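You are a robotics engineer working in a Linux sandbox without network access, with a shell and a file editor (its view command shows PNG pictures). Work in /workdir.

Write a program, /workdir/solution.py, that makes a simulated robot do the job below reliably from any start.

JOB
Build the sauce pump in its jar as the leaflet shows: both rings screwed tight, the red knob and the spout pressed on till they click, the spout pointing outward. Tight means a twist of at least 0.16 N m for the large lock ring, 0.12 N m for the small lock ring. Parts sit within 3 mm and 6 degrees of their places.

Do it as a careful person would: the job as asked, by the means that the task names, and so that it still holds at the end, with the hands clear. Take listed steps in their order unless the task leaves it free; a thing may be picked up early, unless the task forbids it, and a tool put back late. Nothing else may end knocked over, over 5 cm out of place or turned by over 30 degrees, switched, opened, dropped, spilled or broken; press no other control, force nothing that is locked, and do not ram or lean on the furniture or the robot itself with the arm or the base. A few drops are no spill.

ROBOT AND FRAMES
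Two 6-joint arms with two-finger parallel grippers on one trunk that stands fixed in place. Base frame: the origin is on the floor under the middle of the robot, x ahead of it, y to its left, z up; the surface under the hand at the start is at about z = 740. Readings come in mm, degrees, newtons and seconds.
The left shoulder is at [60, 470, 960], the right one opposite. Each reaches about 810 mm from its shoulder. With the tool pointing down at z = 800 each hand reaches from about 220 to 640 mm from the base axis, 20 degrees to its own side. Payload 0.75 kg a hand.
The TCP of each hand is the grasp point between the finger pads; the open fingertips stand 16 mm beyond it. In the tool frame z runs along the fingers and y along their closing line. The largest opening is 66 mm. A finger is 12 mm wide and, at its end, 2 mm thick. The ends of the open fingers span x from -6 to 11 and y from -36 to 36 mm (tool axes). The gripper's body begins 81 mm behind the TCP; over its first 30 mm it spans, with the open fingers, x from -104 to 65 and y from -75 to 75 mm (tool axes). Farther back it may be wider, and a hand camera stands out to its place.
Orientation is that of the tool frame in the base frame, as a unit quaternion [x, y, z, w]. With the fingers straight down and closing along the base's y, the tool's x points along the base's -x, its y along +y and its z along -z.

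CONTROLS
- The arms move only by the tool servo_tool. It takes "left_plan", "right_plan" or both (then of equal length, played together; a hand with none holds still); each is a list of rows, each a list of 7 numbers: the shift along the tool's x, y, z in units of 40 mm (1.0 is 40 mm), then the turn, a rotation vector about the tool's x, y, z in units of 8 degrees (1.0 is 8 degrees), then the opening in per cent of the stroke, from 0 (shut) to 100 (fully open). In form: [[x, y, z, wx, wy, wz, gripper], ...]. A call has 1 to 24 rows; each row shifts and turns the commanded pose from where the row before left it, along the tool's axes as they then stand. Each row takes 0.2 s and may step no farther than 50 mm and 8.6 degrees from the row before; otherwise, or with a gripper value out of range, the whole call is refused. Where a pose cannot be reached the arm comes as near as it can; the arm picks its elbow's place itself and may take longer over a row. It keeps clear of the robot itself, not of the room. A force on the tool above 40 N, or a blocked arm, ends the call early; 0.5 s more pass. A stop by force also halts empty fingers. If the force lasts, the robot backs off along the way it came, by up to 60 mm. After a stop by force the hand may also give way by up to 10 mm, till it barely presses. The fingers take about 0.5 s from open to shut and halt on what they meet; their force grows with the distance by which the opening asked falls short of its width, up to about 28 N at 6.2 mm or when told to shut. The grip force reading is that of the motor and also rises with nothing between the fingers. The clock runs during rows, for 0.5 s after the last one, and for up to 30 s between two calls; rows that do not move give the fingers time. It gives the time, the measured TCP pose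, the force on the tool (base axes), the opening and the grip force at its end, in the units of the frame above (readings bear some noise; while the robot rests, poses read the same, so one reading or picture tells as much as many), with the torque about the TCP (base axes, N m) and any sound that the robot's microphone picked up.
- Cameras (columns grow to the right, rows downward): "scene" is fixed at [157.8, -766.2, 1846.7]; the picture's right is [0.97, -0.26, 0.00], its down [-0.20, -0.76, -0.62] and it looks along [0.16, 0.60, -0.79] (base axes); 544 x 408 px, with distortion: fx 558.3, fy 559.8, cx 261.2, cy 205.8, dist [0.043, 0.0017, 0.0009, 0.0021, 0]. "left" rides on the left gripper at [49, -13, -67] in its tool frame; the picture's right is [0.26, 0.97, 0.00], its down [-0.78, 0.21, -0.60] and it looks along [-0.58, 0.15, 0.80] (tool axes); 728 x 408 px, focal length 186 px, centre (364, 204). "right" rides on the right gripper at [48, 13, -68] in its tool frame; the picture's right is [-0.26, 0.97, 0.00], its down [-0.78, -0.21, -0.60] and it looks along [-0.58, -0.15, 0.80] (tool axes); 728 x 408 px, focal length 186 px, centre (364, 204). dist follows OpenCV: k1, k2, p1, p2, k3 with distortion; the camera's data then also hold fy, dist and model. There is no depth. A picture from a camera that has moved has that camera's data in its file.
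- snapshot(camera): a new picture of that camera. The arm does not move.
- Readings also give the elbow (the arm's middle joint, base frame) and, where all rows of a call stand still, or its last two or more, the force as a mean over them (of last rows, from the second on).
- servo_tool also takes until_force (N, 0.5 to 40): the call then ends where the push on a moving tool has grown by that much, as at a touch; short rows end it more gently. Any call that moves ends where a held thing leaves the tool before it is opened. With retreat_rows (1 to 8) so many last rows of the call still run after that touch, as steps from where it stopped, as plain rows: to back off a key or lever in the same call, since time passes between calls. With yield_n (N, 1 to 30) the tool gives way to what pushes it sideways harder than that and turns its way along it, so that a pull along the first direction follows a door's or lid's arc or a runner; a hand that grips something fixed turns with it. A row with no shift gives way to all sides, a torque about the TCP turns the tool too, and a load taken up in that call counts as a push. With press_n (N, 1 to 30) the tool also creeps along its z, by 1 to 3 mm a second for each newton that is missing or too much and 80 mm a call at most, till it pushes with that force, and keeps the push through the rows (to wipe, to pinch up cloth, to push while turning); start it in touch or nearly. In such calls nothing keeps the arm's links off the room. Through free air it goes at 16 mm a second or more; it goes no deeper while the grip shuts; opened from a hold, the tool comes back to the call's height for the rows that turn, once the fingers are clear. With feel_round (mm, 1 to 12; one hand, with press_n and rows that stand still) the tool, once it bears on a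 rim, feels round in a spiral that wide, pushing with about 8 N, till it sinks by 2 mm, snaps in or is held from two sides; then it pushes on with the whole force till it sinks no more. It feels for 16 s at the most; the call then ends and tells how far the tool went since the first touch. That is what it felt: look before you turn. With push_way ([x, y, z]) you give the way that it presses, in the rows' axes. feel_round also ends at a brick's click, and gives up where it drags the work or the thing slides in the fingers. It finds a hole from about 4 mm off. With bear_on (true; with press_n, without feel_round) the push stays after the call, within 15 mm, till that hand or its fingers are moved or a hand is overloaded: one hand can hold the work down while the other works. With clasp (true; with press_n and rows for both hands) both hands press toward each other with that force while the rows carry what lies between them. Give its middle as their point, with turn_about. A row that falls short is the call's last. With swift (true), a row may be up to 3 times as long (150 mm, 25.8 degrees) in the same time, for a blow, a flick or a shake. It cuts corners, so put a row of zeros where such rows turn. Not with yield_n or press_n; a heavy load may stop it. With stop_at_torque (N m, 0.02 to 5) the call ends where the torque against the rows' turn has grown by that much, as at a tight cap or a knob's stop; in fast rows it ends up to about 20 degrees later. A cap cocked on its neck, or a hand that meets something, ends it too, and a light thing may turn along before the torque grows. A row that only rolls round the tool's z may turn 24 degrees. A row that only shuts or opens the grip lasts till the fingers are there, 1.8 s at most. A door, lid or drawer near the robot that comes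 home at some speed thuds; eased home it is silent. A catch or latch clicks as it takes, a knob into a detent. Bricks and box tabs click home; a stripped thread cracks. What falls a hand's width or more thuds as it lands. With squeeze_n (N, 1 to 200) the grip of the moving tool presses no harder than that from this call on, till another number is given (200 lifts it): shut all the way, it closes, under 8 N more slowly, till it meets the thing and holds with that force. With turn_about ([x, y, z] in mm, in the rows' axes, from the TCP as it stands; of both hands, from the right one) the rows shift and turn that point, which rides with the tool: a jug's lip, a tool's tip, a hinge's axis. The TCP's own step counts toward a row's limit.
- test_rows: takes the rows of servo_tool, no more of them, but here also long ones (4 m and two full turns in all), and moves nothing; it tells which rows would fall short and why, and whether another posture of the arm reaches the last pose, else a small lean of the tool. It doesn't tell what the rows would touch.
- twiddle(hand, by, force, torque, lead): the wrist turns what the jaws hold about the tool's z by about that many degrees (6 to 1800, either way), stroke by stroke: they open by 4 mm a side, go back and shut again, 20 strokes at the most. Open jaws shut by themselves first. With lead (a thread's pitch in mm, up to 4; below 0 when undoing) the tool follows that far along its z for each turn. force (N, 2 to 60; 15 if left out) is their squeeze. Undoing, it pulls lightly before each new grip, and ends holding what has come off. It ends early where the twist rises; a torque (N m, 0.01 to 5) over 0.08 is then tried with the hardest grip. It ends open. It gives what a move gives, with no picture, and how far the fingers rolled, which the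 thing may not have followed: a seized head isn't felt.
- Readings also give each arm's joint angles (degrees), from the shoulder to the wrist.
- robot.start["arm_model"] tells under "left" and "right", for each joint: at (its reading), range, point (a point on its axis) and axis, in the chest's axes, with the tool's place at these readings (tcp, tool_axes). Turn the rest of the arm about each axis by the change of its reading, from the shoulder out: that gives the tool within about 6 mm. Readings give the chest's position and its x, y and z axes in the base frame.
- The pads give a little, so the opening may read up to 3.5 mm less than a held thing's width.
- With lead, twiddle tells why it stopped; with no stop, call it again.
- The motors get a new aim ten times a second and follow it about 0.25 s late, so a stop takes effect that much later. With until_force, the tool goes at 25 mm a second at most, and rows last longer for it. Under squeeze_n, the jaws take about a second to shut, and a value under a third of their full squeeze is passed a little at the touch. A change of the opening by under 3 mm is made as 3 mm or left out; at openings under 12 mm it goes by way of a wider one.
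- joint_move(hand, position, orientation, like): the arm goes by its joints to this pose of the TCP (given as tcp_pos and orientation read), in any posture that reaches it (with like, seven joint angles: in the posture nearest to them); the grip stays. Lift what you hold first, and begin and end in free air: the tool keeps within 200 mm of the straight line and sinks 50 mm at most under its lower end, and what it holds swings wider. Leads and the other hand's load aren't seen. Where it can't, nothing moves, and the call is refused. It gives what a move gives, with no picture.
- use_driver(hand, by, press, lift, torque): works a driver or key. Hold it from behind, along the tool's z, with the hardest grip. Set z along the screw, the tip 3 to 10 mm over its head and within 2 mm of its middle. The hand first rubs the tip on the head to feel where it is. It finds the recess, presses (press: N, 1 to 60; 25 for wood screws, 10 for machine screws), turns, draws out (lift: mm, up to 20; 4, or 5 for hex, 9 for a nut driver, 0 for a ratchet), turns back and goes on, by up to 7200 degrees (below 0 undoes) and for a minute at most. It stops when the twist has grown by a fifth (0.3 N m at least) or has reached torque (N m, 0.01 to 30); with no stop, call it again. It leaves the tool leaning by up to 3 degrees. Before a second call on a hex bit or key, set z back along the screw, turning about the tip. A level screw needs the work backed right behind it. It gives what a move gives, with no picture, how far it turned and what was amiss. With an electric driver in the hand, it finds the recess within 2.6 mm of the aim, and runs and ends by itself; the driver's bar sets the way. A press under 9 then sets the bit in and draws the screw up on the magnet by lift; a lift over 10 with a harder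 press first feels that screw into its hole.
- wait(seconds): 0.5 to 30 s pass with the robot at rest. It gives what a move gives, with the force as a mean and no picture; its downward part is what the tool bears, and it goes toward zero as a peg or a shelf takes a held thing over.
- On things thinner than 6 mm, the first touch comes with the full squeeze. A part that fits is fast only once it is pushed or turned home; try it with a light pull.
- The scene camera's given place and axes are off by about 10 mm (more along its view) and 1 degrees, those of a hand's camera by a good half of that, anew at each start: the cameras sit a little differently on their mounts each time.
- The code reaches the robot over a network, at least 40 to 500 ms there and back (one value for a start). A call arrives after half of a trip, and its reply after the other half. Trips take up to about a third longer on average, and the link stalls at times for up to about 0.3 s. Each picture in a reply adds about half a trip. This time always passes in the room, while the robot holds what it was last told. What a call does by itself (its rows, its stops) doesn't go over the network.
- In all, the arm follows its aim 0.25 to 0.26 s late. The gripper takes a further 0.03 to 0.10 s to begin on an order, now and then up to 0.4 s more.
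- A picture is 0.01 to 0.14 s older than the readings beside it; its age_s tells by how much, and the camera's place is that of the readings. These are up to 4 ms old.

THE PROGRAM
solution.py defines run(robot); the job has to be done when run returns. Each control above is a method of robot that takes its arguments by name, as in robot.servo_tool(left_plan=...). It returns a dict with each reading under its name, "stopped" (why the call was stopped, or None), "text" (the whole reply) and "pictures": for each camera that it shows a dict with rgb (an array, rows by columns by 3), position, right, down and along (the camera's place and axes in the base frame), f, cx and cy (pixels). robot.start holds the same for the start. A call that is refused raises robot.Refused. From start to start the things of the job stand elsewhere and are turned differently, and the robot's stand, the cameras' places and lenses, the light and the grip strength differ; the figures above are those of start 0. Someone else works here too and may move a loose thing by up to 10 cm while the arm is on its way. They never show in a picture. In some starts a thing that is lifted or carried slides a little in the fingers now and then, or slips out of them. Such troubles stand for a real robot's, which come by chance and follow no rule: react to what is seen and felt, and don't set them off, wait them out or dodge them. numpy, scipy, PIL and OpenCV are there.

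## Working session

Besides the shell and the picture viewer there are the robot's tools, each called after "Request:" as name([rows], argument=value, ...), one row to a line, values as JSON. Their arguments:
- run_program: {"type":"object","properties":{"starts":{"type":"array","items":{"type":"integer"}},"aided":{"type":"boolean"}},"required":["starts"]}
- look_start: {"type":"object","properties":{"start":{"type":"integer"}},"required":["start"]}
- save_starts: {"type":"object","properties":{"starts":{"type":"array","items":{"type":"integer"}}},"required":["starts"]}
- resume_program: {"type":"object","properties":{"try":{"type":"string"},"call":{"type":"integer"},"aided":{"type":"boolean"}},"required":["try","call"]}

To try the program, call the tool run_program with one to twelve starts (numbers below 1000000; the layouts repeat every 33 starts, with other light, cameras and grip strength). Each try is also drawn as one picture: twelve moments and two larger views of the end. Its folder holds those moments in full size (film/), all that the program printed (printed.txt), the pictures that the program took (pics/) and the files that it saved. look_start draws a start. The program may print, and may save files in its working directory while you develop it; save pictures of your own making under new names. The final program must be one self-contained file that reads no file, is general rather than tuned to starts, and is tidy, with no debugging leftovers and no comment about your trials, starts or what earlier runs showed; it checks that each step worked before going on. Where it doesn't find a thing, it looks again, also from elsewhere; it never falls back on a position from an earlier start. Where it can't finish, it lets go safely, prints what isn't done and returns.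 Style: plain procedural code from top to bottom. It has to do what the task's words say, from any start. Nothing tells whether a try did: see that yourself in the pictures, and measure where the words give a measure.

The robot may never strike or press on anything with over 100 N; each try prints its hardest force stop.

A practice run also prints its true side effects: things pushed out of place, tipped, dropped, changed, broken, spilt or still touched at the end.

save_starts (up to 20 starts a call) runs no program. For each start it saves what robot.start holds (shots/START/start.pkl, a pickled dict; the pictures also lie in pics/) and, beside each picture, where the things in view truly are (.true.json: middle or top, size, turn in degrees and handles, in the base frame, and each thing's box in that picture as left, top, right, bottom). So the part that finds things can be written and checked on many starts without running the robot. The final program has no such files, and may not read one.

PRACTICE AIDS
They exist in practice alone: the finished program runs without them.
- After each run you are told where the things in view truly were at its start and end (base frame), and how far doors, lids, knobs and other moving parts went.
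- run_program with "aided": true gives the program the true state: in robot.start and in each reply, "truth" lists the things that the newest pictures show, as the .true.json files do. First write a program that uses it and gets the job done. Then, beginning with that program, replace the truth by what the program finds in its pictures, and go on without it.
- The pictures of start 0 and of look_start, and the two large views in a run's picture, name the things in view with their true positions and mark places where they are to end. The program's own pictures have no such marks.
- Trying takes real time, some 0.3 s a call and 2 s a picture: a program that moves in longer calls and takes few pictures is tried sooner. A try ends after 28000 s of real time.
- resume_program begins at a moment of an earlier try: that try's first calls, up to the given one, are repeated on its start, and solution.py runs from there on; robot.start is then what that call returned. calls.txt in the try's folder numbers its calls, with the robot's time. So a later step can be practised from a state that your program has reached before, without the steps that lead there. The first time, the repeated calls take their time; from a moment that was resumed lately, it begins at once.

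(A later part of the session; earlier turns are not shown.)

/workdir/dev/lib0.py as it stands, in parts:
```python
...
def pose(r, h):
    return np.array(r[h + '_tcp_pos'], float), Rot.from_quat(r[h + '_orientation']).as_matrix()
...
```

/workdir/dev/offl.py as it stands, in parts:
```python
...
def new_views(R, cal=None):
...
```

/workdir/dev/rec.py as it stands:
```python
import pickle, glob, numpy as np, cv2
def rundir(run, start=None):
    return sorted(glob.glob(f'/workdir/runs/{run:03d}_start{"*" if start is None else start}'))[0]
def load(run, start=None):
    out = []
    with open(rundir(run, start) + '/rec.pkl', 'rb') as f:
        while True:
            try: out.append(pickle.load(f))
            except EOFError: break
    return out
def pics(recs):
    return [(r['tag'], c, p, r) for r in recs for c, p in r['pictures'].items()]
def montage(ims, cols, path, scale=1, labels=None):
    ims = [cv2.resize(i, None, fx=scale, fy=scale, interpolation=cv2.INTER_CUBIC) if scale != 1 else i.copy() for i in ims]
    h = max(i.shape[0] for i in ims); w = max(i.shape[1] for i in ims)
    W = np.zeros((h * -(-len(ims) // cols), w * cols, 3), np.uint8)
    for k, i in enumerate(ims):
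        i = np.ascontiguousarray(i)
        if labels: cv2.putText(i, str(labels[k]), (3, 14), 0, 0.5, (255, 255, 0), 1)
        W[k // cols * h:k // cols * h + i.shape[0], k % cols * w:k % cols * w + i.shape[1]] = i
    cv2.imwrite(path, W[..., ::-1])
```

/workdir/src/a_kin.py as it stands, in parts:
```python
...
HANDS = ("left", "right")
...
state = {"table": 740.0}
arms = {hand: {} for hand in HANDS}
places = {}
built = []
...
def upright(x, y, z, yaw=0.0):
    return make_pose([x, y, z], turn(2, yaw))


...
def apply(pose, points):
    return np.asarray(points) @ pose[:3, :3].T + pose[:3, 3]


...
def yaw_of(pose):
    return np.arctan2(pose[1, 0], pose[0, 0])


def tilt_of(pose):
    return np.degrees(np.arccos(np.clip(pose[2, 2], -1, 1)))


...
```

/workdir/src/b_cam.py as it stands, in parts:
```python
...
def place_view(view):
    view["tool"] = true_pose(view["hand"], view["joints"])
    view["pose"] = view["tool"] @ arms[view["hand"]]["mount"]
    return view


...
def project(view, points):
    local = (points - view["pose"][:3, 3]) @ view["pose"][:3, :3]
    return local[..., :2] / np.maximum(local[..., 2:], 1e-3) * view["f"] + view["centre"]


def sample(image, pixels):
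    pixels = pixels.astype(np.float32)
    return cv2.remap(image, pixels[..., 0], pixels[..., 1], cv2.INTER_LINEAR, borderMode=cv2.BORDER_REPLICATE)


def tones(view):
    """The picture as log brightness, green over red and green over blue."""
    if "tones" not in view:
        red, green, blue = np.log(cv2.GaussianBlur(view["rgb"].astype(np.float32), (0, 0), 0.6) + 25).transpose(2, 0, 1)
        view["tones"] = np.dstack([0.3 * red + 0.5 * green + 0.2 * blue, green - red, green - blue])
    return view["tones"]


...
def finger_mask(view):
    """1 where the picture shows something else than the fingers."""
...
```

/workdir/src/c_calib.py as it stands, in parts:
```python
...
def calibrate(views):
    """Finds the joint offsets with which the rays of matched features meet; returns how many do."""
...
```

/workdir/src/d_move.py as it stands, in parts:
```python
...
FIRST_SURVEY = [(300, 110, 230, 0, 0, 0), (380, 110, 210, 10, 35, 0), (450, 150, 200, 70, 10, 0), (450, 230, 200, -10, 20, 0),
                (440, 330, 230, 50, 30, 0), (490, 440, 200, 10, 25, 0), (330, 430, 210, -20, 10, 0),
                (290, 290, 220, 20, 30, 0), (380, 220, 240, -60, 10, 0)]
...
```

Request:
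run_program(starts=[122,123,124,125,126,127,128,129,130,131], aided=true)

```text
start 122: the program ran to its end; ended at 54 s after 46 calls; force stops 0; side effects: none; picture: runs/030_start122/film.png
truly, at the start (base frame, mm): pump jar middle [559.0, 74.0, 796.0], turned 2.0 degrees; pump body middle [524.0, 318.0, 806.0], turned 88.0 degrees; large valve ball middle [565.0, -44.0, 749.0], turned -81.0 degrees; small valve ball middle [325.0, 32.0, 747.0], turned -20.0 degrees; pump spring middle [384.0, 360.0, 762.0], turned -77.0 degrees; piston rod middle [485.0, 417.0, 798.0], turned 107.0 degrees; pump lid middle [419.0, 240.0, 751.0], turned -86.0 degrees; guide bush middle [606.0, 243.0, 751.0], turned -162.0 degrees; portion collar middle [314.0, 293.0, 745.0], turned -149.0 degrees; portion collar middle [412.0, -19.0, 745.0], turned 70.0 degrees; large lock ring middle [589.0, -145.0, 754.0], turned 102.0 degrees; small lock ring middle [348.0, -99.0, 747.0], turned 80.0 degrees; plunger knob middle [360.0, 96.0, 751.0], turned -53.0 degrees; pump spout middle [496.0, -225.0, 751.0], turned 43.0 degrees; drying block middle [491.0, -123.0, 750.0], turned -89.0 degrees; wooden grip middle [480.0, 510.0, 780.0], turned 90.0 degrees
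truly, at the end (base frame, mm): pump jar middle [559.0, 74.0, 796.0], turned 2.0 degrees; pump body middle [524.0, 318.0, 806.0], turned 88.0 degrees; large valve ball middle [565.0, -44.0, 749.0], turned -81.0 degrees; small valve ball middle [325.0, 32.0, 747.0], turned -20.0 degrees; pump spring middle [384.0, 360.0, 762.0], turned -77.0 degrees; piston rod middle [485.0, 417.0, 798.0], turned 107.0 degrees; pump lid middle [419.0, 240.0, 751.0], turned -86.0 degrees; guide bush middle [606.0, 243.0, 751.0], turned -162.0 degrees; portion collar middle [314.0, 293.0, 745.0], turned -149.0 degrees; portion collar middle [412.0, -19.0, 745.0], turned 70.0 degrees; large lock ring middle [589.0, -145.0, 754.0], turned 102.0 degrees; small lock ring middle [348.0, -99.0, 747.0], turned 80.0 degrees; plunger knob middle [360.0, 96.0, 751.0], turned -53.0 degrees; pump spout middle [496.0, -225.0, 751.0], turned 43.0 degrees; drying block middle [491.0, -123.0, 750.0], turned -89.0 degrees; sauce pump leaflet middle [791.0, 80.0, 873.0], turned -81.0 degrees

start 123: the program ran to its end; ended at 48 s after 46 calls; force stops 0; side effects: none; picture: runs/030_start123/film.png
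truly, at the start (base frame, mm): pump jar middle [472.0, 21.0, 796.0], turned 76.0 degrees; pump body middle [599.0, 126.0, 806.0], turned -90.0 degrees; large valve ball middle [628.0, -175.0, 749.0], turned 27.0 degrees; small valve ball middle [290.0, -17.0, 747.0], turned 75.0 degrees; pump spring middle [638.0, 327.0, 762.0], turned -95.0 degrees; piston rod middle [512.0, 294.0, 798.0], turned 62.0 degrees; pump lid middle [394.0, 189.0, 751.0], turned 12.0 degrees; guide bush middle [517.0, 223.0, 751.0], turned -3.0 degrees; portion collar middle [308.0, -66.0, 745.0], turned 176.0 degrees; portion collar middle [494.0, -265.0, 745.0], turned -177.0 degrees; large lock ring middle [605.0, 1.0, 754.0], turned -101.0 degrees; small lock ring middle [634.0, -73.0, 747.0], turned -156.0 degrees; plunger knob middle [307.0, -249.0, 751.0], turned 161.0 degrees; pump spout middle [628.0, -242.0, 751.0], turned -49.0 degrees; wooden grip middle [480.0, 410.0, 780.0], turned 90.0 degrees; end knob middle [390.0, 430.0, 750.0], turned 90.0 degrees
truly, at the end (base frame, mm): pump jar middle [472.0, 21.0, 796.0], turned 76.0 degrees; pump body middle [599.0, 126.0, 806.0], turned -90.0 degrees; large valve ball middle [628.0, -175.0, 749.0], turned 27.0 degrees; small valve ball middle [290.0, -17.0, 747.0], turned 75.0 degrees; pump spring middle [638.0, 327.0, 762.0], turned -95.0 degrees; piston rod middle [512.0, 294.0, 798.0], turned 62.0 degrees; pump lid middle [394.0, 189.0, 751.0], turned 12.0 degrees; guide bush middle [517.0, 223.0, 751.0], turned -3.0 degrees; portion collar middle [308.0, -66.0, 745.0], turned 176.0 degrees; portion collar middle [494.0, -265.0, 745.0], turned -177.0 degrees; large lock ring middle [605.0, 1.0, 754.0], turned -101.0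 degrees; small lock ring middle [634.0, -73.0, 747.0], turned -156.0 degrees; plunger knob middle [307.0, -249.0, 751.0], turned 161.0 degrees; pump spout middle [628.0, -242.0, 751.0], turned -49.0 degrees; wooden grip middle [480.0, 410.0, 780.0], turned 90.0 degrees; end knob middle [390.0, 430.0, 750.0], turned 90.0 degrees

start 124: the program ran to its end; ended at 52 s after 46 calls; force stops 0; side effects: none; picture: runs/030_start124/film.png
truly, at the start (base frame, mm): pump jar middle [515.0, -40.0, 796.0], turned -92.0 degrees; pump body middle [336.0, 255.0, 806.0], turned -106.0 degrees; large valve ball middle [290.0, -37.0, 749.0], turned -46.0 degrees; small valve ball middle [347.0, -54.0, 747.0], turned -74.0 degrees; pump spring middle [614.0, -48.0, 762.0], turned 167.0 degrees; piston rod middle [538.0, 308.0, 798.0], turned 109.0 degrees; pump lid middle [485.0, 170.0, 751.0], turned -69.0 degrees; guide bush middle [323.0, 148.0, 751.0], turned -163.0 degrees; portion collar middle [627.0, -93.0, 745.0], turned 6.0 degrees; portion collar middle [340.0, 64.0, 745.0], turned 63.0 degrees; large lock ring middle [733.0, -222.0, 754.0], turned 107.0 degrees; small lock ring middle [326.0, -294.0, 747.0], turned -158.0 degrees; plunger knob middle [340.0, -171.0, 751.0], turned 87.0 degrees; pump spout middle [457.0, -212.0, 751.0], turned -140.0 degrees; drying block middle [555.0, -220.0, 750.0], turned -90.0 degrees; wooden grip middle [480.0, 410.0, 780.0], turned 90.0 degrees
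truly, at the end (base frame, mm): pump jar middle [515.0, -40.0, 796.0], turned -92.0 degrees; pump body middle [336.0, 255.0, 806.0], turned -106.0 degrees; large valve ball middle [290.0, -37.0, 749.0], turned -46.0 degrees; small valve ball middle [347.0, -54.0, 747.0], turned -74.0 degrees; pump spring middle [614.0, -48.0, 762.0], turned 167.0 degrees; piston rod middle [538.0, 308.0, 798.0], turned 109.0 degrees; pump lid middle [485.0, 170.0, 751.0], turned -69.0 degrees; guide bush middle [323.0, 148.0, 751.0], turned -163.0 degrees; portion collar middle [340.0, 64.0, 745.0], turned 63.0 degrees; large lock ring middle [733.0, -222.0, 754.0], turned 107.0 degrees; small lock ring middle [326.0, -294.0, 747.0], turned -158.0 degrees; plunger knob middle [340.0, -171.0, 751.0], turned 87.0 degrees; pump spout middle [457.0, -212.0, 751.0], turned -140.0 degrees; wooden grip middle [480.0, 410.0, 780.0], turned 90.0 degrees; sauce pump leaflet middle [776.0, 83.0, 873.0], turned -93.0 degrees; end knob middle [390.0, 430.0, 750.0], turned 90.0 degrees

start 125: the program ran to its end; ended at 48 s after 46 calls; force stops 0; side effects: none; picture: runs/030_start125/film.png
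truly, at the start (base frame, mm): pump jar middle [429.0, -35.0, 796.0], turned -88.0 degrees; pump body middle [531.0, 350.0, 806.0], turned 176.0 degrees; large valve ball middle [423.0, -250.0, 749.0], turned -121.0 degrees; pump spring middle [636.0, 275.0, 762.0], turned -116.0 degrees; piston rod middle [294.0, 226.0, 798.0], turned 113.0 degrees; pump lid middle [394.0, 179.0, 751.0], turned -75.0 degrees; guide bush middle [317.0, -88.0, 751.0], turned 3.0 degrees; portion collar middle [359.0, -155.0, 745.0], turned 158.0 degrees; portion collar middle [303.0, -164.0, 745.0], turned -92.0 degrees; large lock ring middle [322.0, -14.0, 754.0], turned 107.0 degrees; small lock ring middle [318.0, -301.0, 747.0], turned 91.0 degrees; plunger knob middle [527.0, 9.0, 751.0], turned -99.0 degrees; pump spout middle [326.0, -232.0, 751.0], turned -7.0 degrees; drying block middle [505.0, -220.0, 750.0], turned -90.0 degrees; wooden grip middle [430.0, 410.0, 780.0], turned 90.0 degrees; end knob middle [340.0, 430.0, 750.0], turned 90.0 degrees
truly, at the end (base frame, mm): pump jar middle [429.0, -35.0, 796.0], turned -88.0 degrees; pump body middle [531.0, 350.0, 806.0], turned 176.0 degrees; large valve ball middle [423.0, -250.0, 749.0], turned -121.0 degrees; small valve ball middle [587.0, -332.0, 747.0], turned 11.0 degrees; pump spring middle [636.0, 275.0, 762.0], turned -116.0 degrees; piston rod middle [294.0, 226.0, 798.0], turned 113.0 degrees; pump lid middle [394.0, 179.0, 751.0], turned -75.0 degrees; guide bush middle [317.0, -88.0, 751.0], turned 3.0 degrees; portion collar middle [359.0, -155.0, 745.0], turned 158.0 degrees; portion collar middle [303.0, -164.0, 745.0], turned -92.0 degrees; large lock ring middle [322.0, -14.0, 754.0], turned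 107.0 degrees; small lock ring middle [318.0, -301.0, 747.0], turned 91.0 degrees; plunger knob middle [527.0, 9.0, 751.0], turned -99.0 degrees; pump spout middle [326.0, -232.0, 751.0], turned -7.0 degrees; wooden grip middle [430.0, 410.0, 780.0], turned 90.0 degrees; drying block middle [505.0, -220.0, 750.0], turned -90.0 degrees

start 126: the program ran to its end; ended at 56 s after 46 calls; force stops 0; side effects: none; picture: runs/030_start126/film.png
truly, at the start (base frame, mm): pump jar middle [526.0, -82.0, 796.0], turned -90.0 degrees; pump body middle [636.0, 254.0, 806.0], turned -98.0 degrees; large valve ball middle [559.0, -403.0, 749.0], turned -102.0 degrees; small valve ball middle [561.0, -188.0, 747.0], turned -136.0 degrees; pump spring middle [507.0, 255.0, 762.0], turned -176.0 degrees; piston rod middle [617.0, 143.0, 798.0], turned 67.0 degrees; pump lid middle [513.0, 126.0, 751.0], turned -107.0 degrees; guide bush middle [389.0, 149.0, 751.0], turned -116.0 degrees; portion collar middle [619.0, -120.0, 745.0], turned -105.0 degrees; portion collar middle [405.0, -121.0, 745.0], turned -179.0 degrees; large lock ring middle [449.0, -219.0, 754.0], turned -98.0 degrees; small lock ring middle [354.0, -142.0, 747.0], turned 141.0 degrees; plunger knob middle [396.0, -71.0, 751.0], turned 167.0 degrees; pump spout middle [442.0, -357.0, 751.0], turned -130.0 degrees; drying block middle [605.0, -270.0, 750.0], turned -90.0 degrees; wooden grip middle [530.0, 360.0, 780.0], turned 90.0 degrees
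truly, at the end (base frame, mm): pump jar middle [526.0, -82.0, 796.0], turned -90.0 degrees; pump body middle [636.0, 254.0, 806.0], turned -98.0 degrees; large valve ball middle [559.0, -403.0, 749.0], turned -102.0 degrees; small valve ball middle [561.0, -188.0, 747.0], turned -136.0 degrees; pump spring middle [507.0, 255.0, 762.0], turned -176.0 degrees; piston rod middle [617.0, 143.0, 798.0], turned 67.0 degrees; pump lid middle [513.0, 126.0, 751.0], turned -107.0 degrees; guide bush middle [389.0, 149.0, 751.0], turned -116.0 degrees; portion collar middle [619.0, -120.0, 745.0], turned -105.0 degrees; portion collar middle [405.0, -121.0, 745.0], turned -179.0 degrees; large lock ring middle [449.0, -219.0, 754.0], turned -98.0 degrees; small lock ring middle [354.0, -142.0, 747.0], turned 141.0 degrees; plunger knob middle [396.0, -71.0, 751.0], turned 167.0 degrees; pump spout middle [442.0, -357.0, 751.0], turned -130.0 degrees; wooden grip middle [530.0, 360.0, 780.0], turned 90.0 degrees; end knob middle [440.0, 380.0, 750.0], turned 90.0 degrees

start 127: the program ran to its end; ended at 49 s after 46 calls; force stops 0; side effects: none; picture: runs/030_start127/film.png
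truly, at the start (base frame, mm): pump jar middle [490.0, -85.0, 796.0], turned -81.0 degrees; pump body middle [667.0, 216.0, 806.0], turned -168.0 degrees; large valve ball middle [623.0, -137.0, 749.0], turned 151.0 degrees; small valve ball middle [333.0, -254.0, 747.0], turned -119.0 degrees; pump spring middle [297.0, -21.0, 762.0], turned 179.0 degrees; piston rod middle [458.0, 273.0, 798.0], turned 67.0 degrees; pump lid middle [344.0, 152.0, 751.0], turned 1.0 degrees; guide bush middle [545.0, 149.0, 751.0], turned 122.0 degrees; portion collar middle [381.0, -144.0, 745.0], turned -51.0 degrees; portion collar middle [448.0, -213.0, 745.0], turned 113.0 degrees; large lock ring middle [407.0, -279.0, 754.0], turned 176.0 degrees; small lock ring middle [398.0, -384.0, 747.0], turned 73.0 degrees; plunger knob middle [522.0, 64.0, 751.0], turned -44.0 degrees; pump spout middle [677.0, -352.0, 751.0], turned 52.0 degrees; drying block middle [555.0, -270.0, 750.0], turned -90.0 degrees; wooden grip middle [480.0, 360.0, 780.0], turned 90.0 degrees
truly, at the end (base frame, mm): pump jar middle [490.0, -85.0, 796.0], turned -81.0 degrees; pump body middle [667.0, 216.0, 806.0], turned -168.0 degrees; large valve ball middle [623.0, -137.0, 749.0], turned 151.0 degrees; small valve ball middle [333.0, -254.0, 747.0], turned -119.0 degrees; pump spring middle [297.0, -21.0, 762.0], turned 179.0 degrees; piston rod middle [458.0, 273.0, 798.0], turned 67.0 degrees; pump lid middle [344.0, 152.0, 751.0], turned 1.0 degrees; guide bush middle [545.0, 149.0, 751.0], turned 122.0 degrees; portion collar middle [381.0, -144.0, 745.0], turned -51.0 degrees; portion collar middle [448.0, -213.0, 745.0], turned 113.0 degrees; large lock ring middle [407.0, -279.0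, 754.0], turned 176.0 degrees; small lock ring middle [398.0, -384.0, 747.0], turned 73.0 degrees; plunger knob middle [522.0, 64.0, 751.0], turned -44.0 degrees; pump spout middle [677.0, -352.0, 751.0], turned 52.0 degrees; wooden grip middle [480.0, 360.0, 780.0], turned 90.0 degrees; three-armed stem middle [562.0, 460.0, 812.0], turned -90.0 degrees

start 128: the program ran to its end; ended at 52 s after 46 calls; force stops 0; side effects: none; picture: runs/030_start128/film.png
truly, at the start (base frame, mm): pump jar middle [574.0, -120.0, 796.0], turned -88.0 degrees; pump body middle [557.0, 70.0, 806.0], turned -45.0 degrees; large valve ball middle [374.0, -320.0, 749.0], turned 166.0 degrees; small valve ball middle [322.0, -102.0, 747.0], turned -19.0 degrees; pump spring middle [558.0, 219.0, 762.0], turned -133.0 degrees; piston rod middle [487.0, 236.0, 798.0], turned 91.0 degrees; pump lid middle [341.0, 158.0, 751.0], turned 93.0 degrees; guide bush middle [440.0, -166.0, 751.0], turned 164.0 degrees; portion collar middle [439.0, -90.0, 745.0], turned -77.0 degrees; portion collar middle [345.0, -183.0, 745.0], turned -147.0 degrees; large lock ring middle [459.0, -283.0, 754.0], turned -15.0 degrees; small lock ring middle [383.0, -268.0, 747.0], turned -123.0 degrees; plunger knob middle [412.0, 31.0, 751.0], turned -5.0 degrees; pump spout middle [386.0, -439.0, 751.0], turned 27.0 degrees; drying block middle [555.0, -320.0, 750.0], turned -90.0 degrees; end knob middle [390.0, 330.0, 750.0], turned 90.0 degrees
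truly, at the end (base frame, mm): pump jar middle [574.0, -120.0, 796.0], turned -88.0 degrees; pump body middle [557.0, 70.0, 806.0], turned -45.0 degrees; large valve ball middle [374.0, -320.0, 749.0], turned 166.0 degrees; small valve ball middle [322.0, -102.0, 747.0], turned -19.0 degrees; pump spring middle [558.0, 219.0, 762.0], turned -133.0 degrees; piston rod middle [487.0, 236.0, 798.0], turned 91.0 degrees; pump lid middle [341.0, 158.0, 751.0], turned 93.0 degrees; guide bush middle [440.0, -166.0, 751.0], turned 164.0 degrees; portion collar middle [439.0, -90.0, 745.0], turned -77.0 degrees; portion collar middle [345.0, -183.0, 745.0], turned -147.0 degrees; large lock ring middle [459.0, -283.0, 754.0], turned -15.0 degrees; small lock ring middle [383.0, -268.0, 747.0], turned -123.0 degrees; plunger knob middle [412.0, 31.0, 751.0], turned -5.0 degrees; pump spout middle [386.0, -439.0, 751.0], turned 27.0 degrees; wooden grip middle [480.0, 310.0, 780.0], turned 90.0 degrees; three-armed stem middle [562.0, 410.0, 812.0], turned -90.0 degrees

start 129: the program ran to its end; ended at 56 s after 46 calls; force stops 0; side effects: none; picture: runs/030_start129/film.png
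truly, at the start (base frame, mm): pump jar middle [521.0, -40.0, 796.0], turned 8.0 degrees; pump body middle [384.0, -69.0, 806.0], turned -84.0 degrees; large valve ball middle [495.0, 55.0, 749.0], turned -108.0 degrees; small valve ball middle [283.0, -204.0, 747.0], turned -61.0 degrees; pump spring middle [381.0, 233.0, 762.0], turned -8.0 degrees; piston rod middle [468.0, 273.0, 798.0], turned 78.0 degrees; pump lid middle [387.0, 118.0, 751.0], turned -89.0 degrees; guide bush middle [283.0, 111.0, 751.0], turned -109.0 degrees; portion collar middle [310.0, 315.0, 745.0], turned -117.0 degrees; portion collar middle [279.0, 197.0, 745.0], turned -64.0 degrees; large lock ring middle [299.0, -137.0, 754.0], turned 71.0 degrees; small lock ring middle [516.0, -153.0, 747.0], turned -113.0 degrees; plunger knob middle [313.0, -278.0, 751.0], turned 51.0 degrees; pump spout middle [456.0, -294.0, 751.0], turned 96.0 degrees; wooden grip middle [430.0, 360.0, 780.0], turned 90.0 degrees; end knob middle [340.0, 380.0, 750.0], turned 90.0 degrees
truly, at the end (base frame, mm): pump jar middle [521.0, -40.0, 796.0], turned 8.0 degrees; pump body middle [384.0, -69.0, 806.0], turned -84.0 degrees; large valve ball middle [495.0, 55.0, 749.0], turned -108.0 degrees; small valve ball middle [283.0, -204.0, 747.0], turned -61.0 degrees; pump spring middle [381.0, 233.0, 762.0], turned -8.0 degrees; piston rod middle [468.0, 273.0, 798.0], turned 78.0 degrees; pump lid middle [387.0, 118.0, 751.0], turned -89.0 degrees; guide bush middle [283.0, 111.0, 751.0], turned -109.0 degrees; portion collar middle [310.0, 315.0, 745.0], turned -117.0 degrees; portion collar middle [279.0, 197.0, 745.0], turned -64.0 degrees; large lock ring middle [299.0, -137.0, 754.0], turned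 71.0 degrees; small lock ring middle [516.0, -153.0, 747.0], turned -113.0 degrees; plunger knob middle [313.0, -278.0, 751.0], turned 51.0 degrees; pump spout middle [456.0, -294.0, 751.0], turned 96.0 degrees; wooden grip middle [430.0, 360.0, 780.0], turned 90.0 degrees; three-armed stem middle [512.0, 460.0, 812.0], turned -90.0 degrees

start 130: the program ran to its end; ended at 49 s after 46 calls; force stops 0; side effects: none; picture: runs/030_start130/film.png
truly, at the start (base frame, mm): pump jar middle [626.0, -78.0, 796.0], turned -85.0 degrees; pump body middle [704.0, 224.0, 806.0], turned -149.0 degrees; large valve ball middle [486.0, -213.0, 749.0], turned 33.0 degrees; small valve ball middle [505.0, -306.0, 747.0], turned 64.0 degrees; pump spring middle [659.0, 120.0, 762.0], turned -95.0 degrees; piston rod middle [545.0, 233.0, 798.0], turned 60.0 degrees; pump lid middle [490.0, 122.0, 751.0], turned -167.0 degrees; guide bush middle [443.0, -134.0, 751.0], turned -109.0 degrees; portion collar middle [398.0, -66.0, 745.0], turned -94.0 degrees; portion collar middle [453.0, -74.0, 745.0], turned -113.0 degrees; large lock ring middle [377.0, -219.0, 754.0], turned -154.0 degrees; small lock ring middle [357.0, -125.0, 747.0], turned 117.0 degrees; plunger knob middle [508.0, -113.0, 751.0], turned 176.0 degrees; pump spout middle [536.0, -388.0, 751.0], turned 20.0 degrees; drying block middle [605.0, -270.0, 750.0], turned -90.0 degrees; end knob middle [440.0, 380.0, 750.0], turned 90.0 degrees
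truly, at the end (base frame, mm): pump jar middle [626.0, -78.0, 796.0], turned -85.0 degrees; pump body middle [704.0, 224.0, 806.0], turned -149.0 degrees; large valve ball middle [486.0, -213.0, 749.0], turned 33.0 degrees; small valve ball middle [505.0, -306.0, 747.0], turned 64.0 degrees; pump spring middle [659.0, 120.0, 762.0], turned -95.0 degrees; piston rod middle [545.0, 233.0, 798.0], turned 60.0 degrees; pump lid middle [490.0, 122.0, 751.0], turned -167.0 degrees; guide bush middle [443.0, -134.0, 751.0], turned -109.0 degrees; portion collar middle [398.0, -66.0, 745.0], turned -94.0 degrees; portion collar middle [453.0, -74.0, 745.0], turned -113.0 degrees; large lock ring middle [377.0, -219.0, 754.0], turned -154.0 degrees; small lock ring middle [357.0, -125.0, 747.0], turned 117.0 degrees; plunger knob middle [508.0, -113.0, 751.0], turned 176.0 degrees; pump spout middle [536.0, -388.0, 751.0], turned 20.0 degrees; wooden grip middle [530.0, 360.0, 780.0], turned 90.0 degrees; end knob middle [440.0, 380.0, 750.0], turned 90.0 degrees

start 131: the program ran to its end; ended at 48 s after 46 calls; force stops 0; side effects: none; picture: runs/030_start131/film.png
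truly, at the start (base frame, mm): pump jar middle [443.0, -57.0, 796.0], turned 83.0 degrees; pump body middle [587.0, 115.0, 806.0], turned 74.0 degrees; large valve ball middle [456.0, -276.0, 749.0], turned 136.0 degrees; small valve ball middle [484.0, -367.0, 747.0], turned -157.0 degrees; pump spring middle [481.0, 69.0, 762.0], turned -53.0 degrees; piston rod middle [549.0, 207.0, 798.0], turned 63.0 degrees; pump lid middle [333.0, 164.0, 751.0], turned -76.0 degrees; guide bush middle [555.0, -113.0, 751.0], turned -114.0 degrees; portion collar middle [564.0, 14.0, 745.0], turned -40.0 degrees; portion collar middle [660.0, -177.0, 745.0], turned 50.0 degrees; large lock ring middle [734.0, -325.0, 754.0], turned 157.0 degrees; small lock ring middle [406.0, -336.0, 747.0], turned -14.0 degrees; plunger knob middle [339.0, -405.0, 751.0], turned 96.0 degrees; pump spout middle [410.0, -205.0, 751.0], turned -159.0 degrees; drying block middle [555.0, -320.0, 750.0], turned -90.0 degrees; wooden grip middle [480.0, 310.0, 780.0], turned 90.0 degrees
truly, at the end (base frame, mm): pump jar middle [443.0, -57.0, 796.0], turned 83.0 degrees; pump body middle [587.0, 115.0, 806.0], turned 74.0 degrees; large valve ball middle [456.0, -276.0, 749.0], turned 136.0 degrees; small valve ball middle [484.0, -367.0, 747.0], turned -157.0 degrees; pump spring middle [481.0, 69.0, 762.0], turned -53.0 degrees; piston rod middle [549.0, 207.0, 798.0], turned 63.0 degrees; pump lid middle [333.0, 164.0, 751.0], turned -76.0 degrees; guide bush middle [555.0, -113.0, 751.0], turned -114.0 degrees; portion collar middle [564.0, 14.0, 745.0], turned -40.0 degrees; portion collar middle [660.0, -177.0, 745.0], turned 50.0 degrees; large lock ring middle [734.0, -325.0,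 754.0], turned 157.0 degrees; small lock ring middle [406.0, -336.0, 747.0], turned -14.0 degrees; plunger knob middle [339.0, -405.0, 751.0], turned 96.0 degrees; pump spout middle [410.0, -205.0, 751.0], turned -159.0 degrees; wooden grip middle [480.0, 310.0, 780.0], turned 90.0 degrees; three-armed stem middle [562.0, 410.0, 812.0], turned -90.0 degrees
```

```bash
cd /workdir; cat > dev/prep.py <<'EOF'
"""calibrates the survey runs, caches views + truth in tmp/sv_<start>.pkl"""
from offl import *
import pickle, json
cv2.setNumThreads(1)
for s in map(int, sys.argv[1:]):
    d=glob.glob(f'/workdir/runs/0[23]?_start{s}')[0]; R=load(int(d.split('/')[-1][:3]),s); places.clear()
    V=new_views(R); t=time.time(); n=calibrate(V[:20]); t=time.time()-t
    T={}
    for r in R[::-1]:
        for th in r.get('truth') or []:
            k=th['name']
            if k=='portion collar' and k in T and np.linalg.norm(np.subtract(T[k]['centre'],th['centre']))>5: k+=' 2'
            T.setdefault(k,th)
    for v in V: place_view(v); v.pop('truth'); v.pop('clear',None); v.pop('tones',None)
    pickle.dump((V,T,{h:dict(arms[h]) for h in HANDS}),open(f'/workdir/tmp/sv_{s}.pkl','wb'))
    print(s,n,round(t),len(T),flush=True)
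EOF
(OMP_NUM_THREADS=1 OPENBLAS_NUM_THREADS=1 python3 dev/prep.py $(seq 99 115) > tmp/p1.txt 2>&1 &) ; OMP_NUM_THREADS=1 OPENBLAS_NUM_THREADS=1 python3 dev/prep.py $(seq 116 131) > tmp/p2.txt 2>&1; sleep 25; cat tmp/p1.txt tmp/p2.txt | tr '\n' ';'
```

```text
99 3761 15 21;100 2483 15 21;101 2314 15 21;102 2884 15 21;103 2288 15 19;104 2789 15 21;105 3370 15 20;106 2959 15 20;107 2386 15 21;108 2754 15 20;109 3183 16 20;110 2231 18 20;111 2497 16 21;112 2248 17 21;113 3647 18 20;114 2328 17 21;115 2935 15 19;116 3693 15 22;117 2250 15 20;118 3091 15 19;119 3153 15 20;120 1853 15 20;121 2008 15 20;122 2894 15 20;123 2634 15 20;124 2537 15 20;125 3679 15 21;126 3344 16 20;127 3005 16 19;128 3285 17 19;129 3440 16 18;130 2453 16 19;131 2218 17 19;
```

```bash
cd /workdir
cat >> dev/offl.py <<'EOF'
import pickle
NAMES = {'pump jar': 'jar', 'pump body': 'body', 'large valve ball': 'large ball', 'small valve ball': 'small ball', 'pump spring': 'spring',
         'piston rod': 'rod', 'pump lid': 'lid', 'guide bush': 'bush', 'portion collar': 'first collar', 'portion collar 2': 'second collar',
         'large lock ring': 'large ring', 'small lock ring': 'small ring', 'plunger knob': 'knob', 'pump spout': 'spout'}
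def log(*a): pass
def ps(pose): return '%s yaw %.1f tilt %.1f' % (pose[:3, 3], np.degrees(yaw_of(pose)), tilt_of(pose))
def sv(s):
    V,T,A=pickle.load(open(f'/workdir/tmp/sv_{s}.pkl','rb')); places.clear(); built.clear()
    for h in HANDS: arms[h].update(A[h])
    state['view']=V[0]
    return V,{NAMES.get(k,k):t for k,t in T.items()}
EOF
cat > dev/t24.py <<'EOF'
from offl import *
for s in range(99,132):
    V,T=sv(s); out=[]
    for h in HANDS:
        M=[];K={n:[] for n in ('lid','knob','drying block','large ring')}
        for v in V:
            if v['hand']!=h: continue
            X,Y=np.meshgrid(np.arange(320,600,8.),np.arange(-280,300,8.)); P=np.dstack([X,Y,0*X+740]); u=project(v,P)
            ok=(u[...,0]>2)&(u[...,0]<725)&(u[...,1]>2)&(u[...,1]<405)&(sample(finger_mask(v),u)>0)
            if ok.sum()<300: continue
            t=np.log(cv2.GaussianBlur(v['rgb'].astype(np.float32),(0,0),.7)+10); t=np.dstack([t.mean(2),t[...,1]-t[...,0],t[...,1]-t[...,2]])
            m=np.median(sample(t,u)[ok],0); M.append(m)
            for n,p in (('lid',(0,36,9)),('knob',(0,0,20)),('drying block',(0,0,20)),('large ring',(16,0,28))):
                if n in T:
                    q=project(v,apply(upright(*T[n]['centre'][:2],740,np.radians(T[n]['yaw'])),p)).astype(int)
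                    if 2<q[0]<725 and 2<q[1]<250 and finger_mask(v)[q[1],q[0]]: K[n].append(t[q[1],q[0]]-[m[0],0,0])
        out.append(str(np.median(M,0))+' '+' '.join(str(np.median(k,0)) for k in K.values() if k))
    if s%2: print(s,out[s//2%2])
EOF
python3 dev/t24.py
```

```text
99 [4.62 0.2  0.3 ] [-0.02 -0.11  0.21] [-0.26 -1.27  0.47] [-0.01  0.51 -0.45] [ 0.59 -0.06  0.11]
101 [4.74 0.22 0.23] [-0.86 -0.05  0.15] [ 0.09 -0.91  0.12] [ 0.01  0.52 -0.46] [ 0.57 -0.05  0.1 ]
103 [4.83 0.19 0.24] [-0.87 -0.06  0.22] [ 0.01 -0.91  0.16] [ 0.02  0.47 -0.44] [ 0.52 -0.04  0.13]
105 [4.75 0.24 0.22] [-0.75  0.04  0.02] [-0.24 -1.26  0.23] [ 0.07  0.41 -0.34] [ 0.46 -0.05  0.1 ]
107 [4.85 0.24 0.22] [-0.94  0.02  0.17] [-0.19 -1.1   0.24] [ 0.    0.53 -0.44] [0.52 0.02 0.1 ]
109 [4.73 0.15 0.28] [-0.8  -0.13  0.23] [ 0.05 -0.92  0.17] [ 0.14  0.06 -0.16] [ 0.31 -0.1   0.15]
111 [5.04 0.2  0.22] [-0.84 -0.08  0.2 ] [-0.04 -0.81  0.12] [ 0.03  0.44 -0.43] [ 0.53 -0.    0.04]
113 [4.63 0.28 0.26] [-0.91  0.02  0.18] [-0.36 -1.28  0.41] [ 0.07  0.18 -0.22] [ 0.33 -0.02  0.12]
115 [4.67 0.2  0.23] [-0.84 -0.06  0.21] [-0.03 -1.02  0.18] [ 0.02  0.54 -0.46] [ 0.72 -0.03  0.09]
117 [4.88 0.21 0.19] [-0.69 -0.04  0.08] [-0.05 -0.89  0.11] [-0.01  0.44 -0.46] [ 0.31 -0.04  0.09]
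119 [4.84 0.25 0.17] [-0.91 -0.02  0.08] [-0.03 -0.96  0.09] [-0.    0.55 -0.5 ] [ 0.52 -0.01  0.07]
121 [4.78 0.2  0.23] [-0.81 -0.06  0.14] [-0.11 -1.02  0.18] [ 0.1   0.32 -0.39] [ 0.61 -0.02  0.07]
123 [4.8  0.24 0.17] [-0.9   0.03  0.04] [ 0.06 -0.84  0.05] [-0.01  0.55 -0.5 ] [ 0.52 -0.02  0.06]
125 [4.74 0.15 0.26] [-0.7  -0.13  0.18] [-0.22 -1.22  0.33] [ 0.14  0.22 -0.3 ] [ 0.41 -0.06  0.08]
127 [4.8  0.17 0.24] [-0.81 -0.11  0.19] [-0.02 -0.67  0.19] [-0.01  0.46 -0.44] [ 0.7  -0.05  0.08]
129 [4.64 0.21 0.29] [-0.8  -0.07  0.26] [-0.03 -1.01  0.25] [ 0.21  0.29 -0.34] [ 0.41 -0.03  0.13]
131 [4.68 0.14 0.34] [-0.89 -0.14  0.42] [-0.1  -1.04  0.33] [ 0.01  0.45 -0.38] [ 0.26 -0.09  0.2 ]
```

```bash
cd /workdir; cat > src/f_find.py <<'EOF'
# ---------------------------------------------------------------- finding things

MAT, RED, YELLOW, BLUE, DARK, METAL = range(6)


def ramp(values, zero, one):
    return np.clip((values - zero) / (one - zero), 0, 1)


def colours(view):
    """For each pixel, how much it looks like mat, red, yellow, blue, black and bare metal."""
    if "colours" not in view:
        tone = tones(view)
        green = (tone[..., 1] > 0.06) & (tone[..., 2] > 0.06) & (finger_mask(view) > 0) & (tone[..., 0] > 4.2)
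        state["mat tone"] = np.median(tone[green], 0) if green.sum() > 2000 else state["mat tone"]
        bright, over_red, over_blue = (tone - state["mat tone"]).transpose(2, 0, 1)
        red = ramp(over_red, -0.5, -0.7) * ramp(over_blue + 0.5 * over_red, 0.05, -0.15)
        yellow = ramp(over_blue, 0.3, 0.5) * ramp(over_red, -0.1, -0.25) * (1 - red)
        blue = ramp(over_blue, -0.3, -0.45)
        plain = (1 - red) * (1 - yellow) * (1 - blue) * ramp(over_red, -0.5, -0.4)
        grey = np.maximum(ramp(over_red, -0.07, -0.16), ramp(bright, 0.25, 0.45))
        dark = plain * ramp(bright, -0.25, -0.5) * np.maximum(grey, ramp(bright, -0.6, -0.9))
        metal = plain * grey * ramp(bright, -0.25, 0)
        mat = plain * (1 - grey) * ramp(bright, -0.9, -0.6)
        view["colours"] = np.dstack([mat, red, yellow, blue, dark, metal]).astype(np.float32)
    return view["colours"]
EOF
cat > dev/t25.py <<'EOF'
from offl import *
PAL=np.array([[0,90,0],[255,0,0],[255,255,0],[0,80,255],[130,0,160],[255,255,255]],np.float32)
ims=[]
for s,i in ((102,1),(109,12),(131,22),(125,2),(113,24),(130,14)):
    V,T=sv(s); v=V[i]; ims+=[v['rgb'][:280],((colours(v)@PAL).clip(0,255)*finger_mask(v)[...,None]).astype(np.uint8)[:280]]
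montage(ims,2,'/workdir/tmp/o.png')
EOF
python3 dev/t25.py
```

```text
(no output)
```

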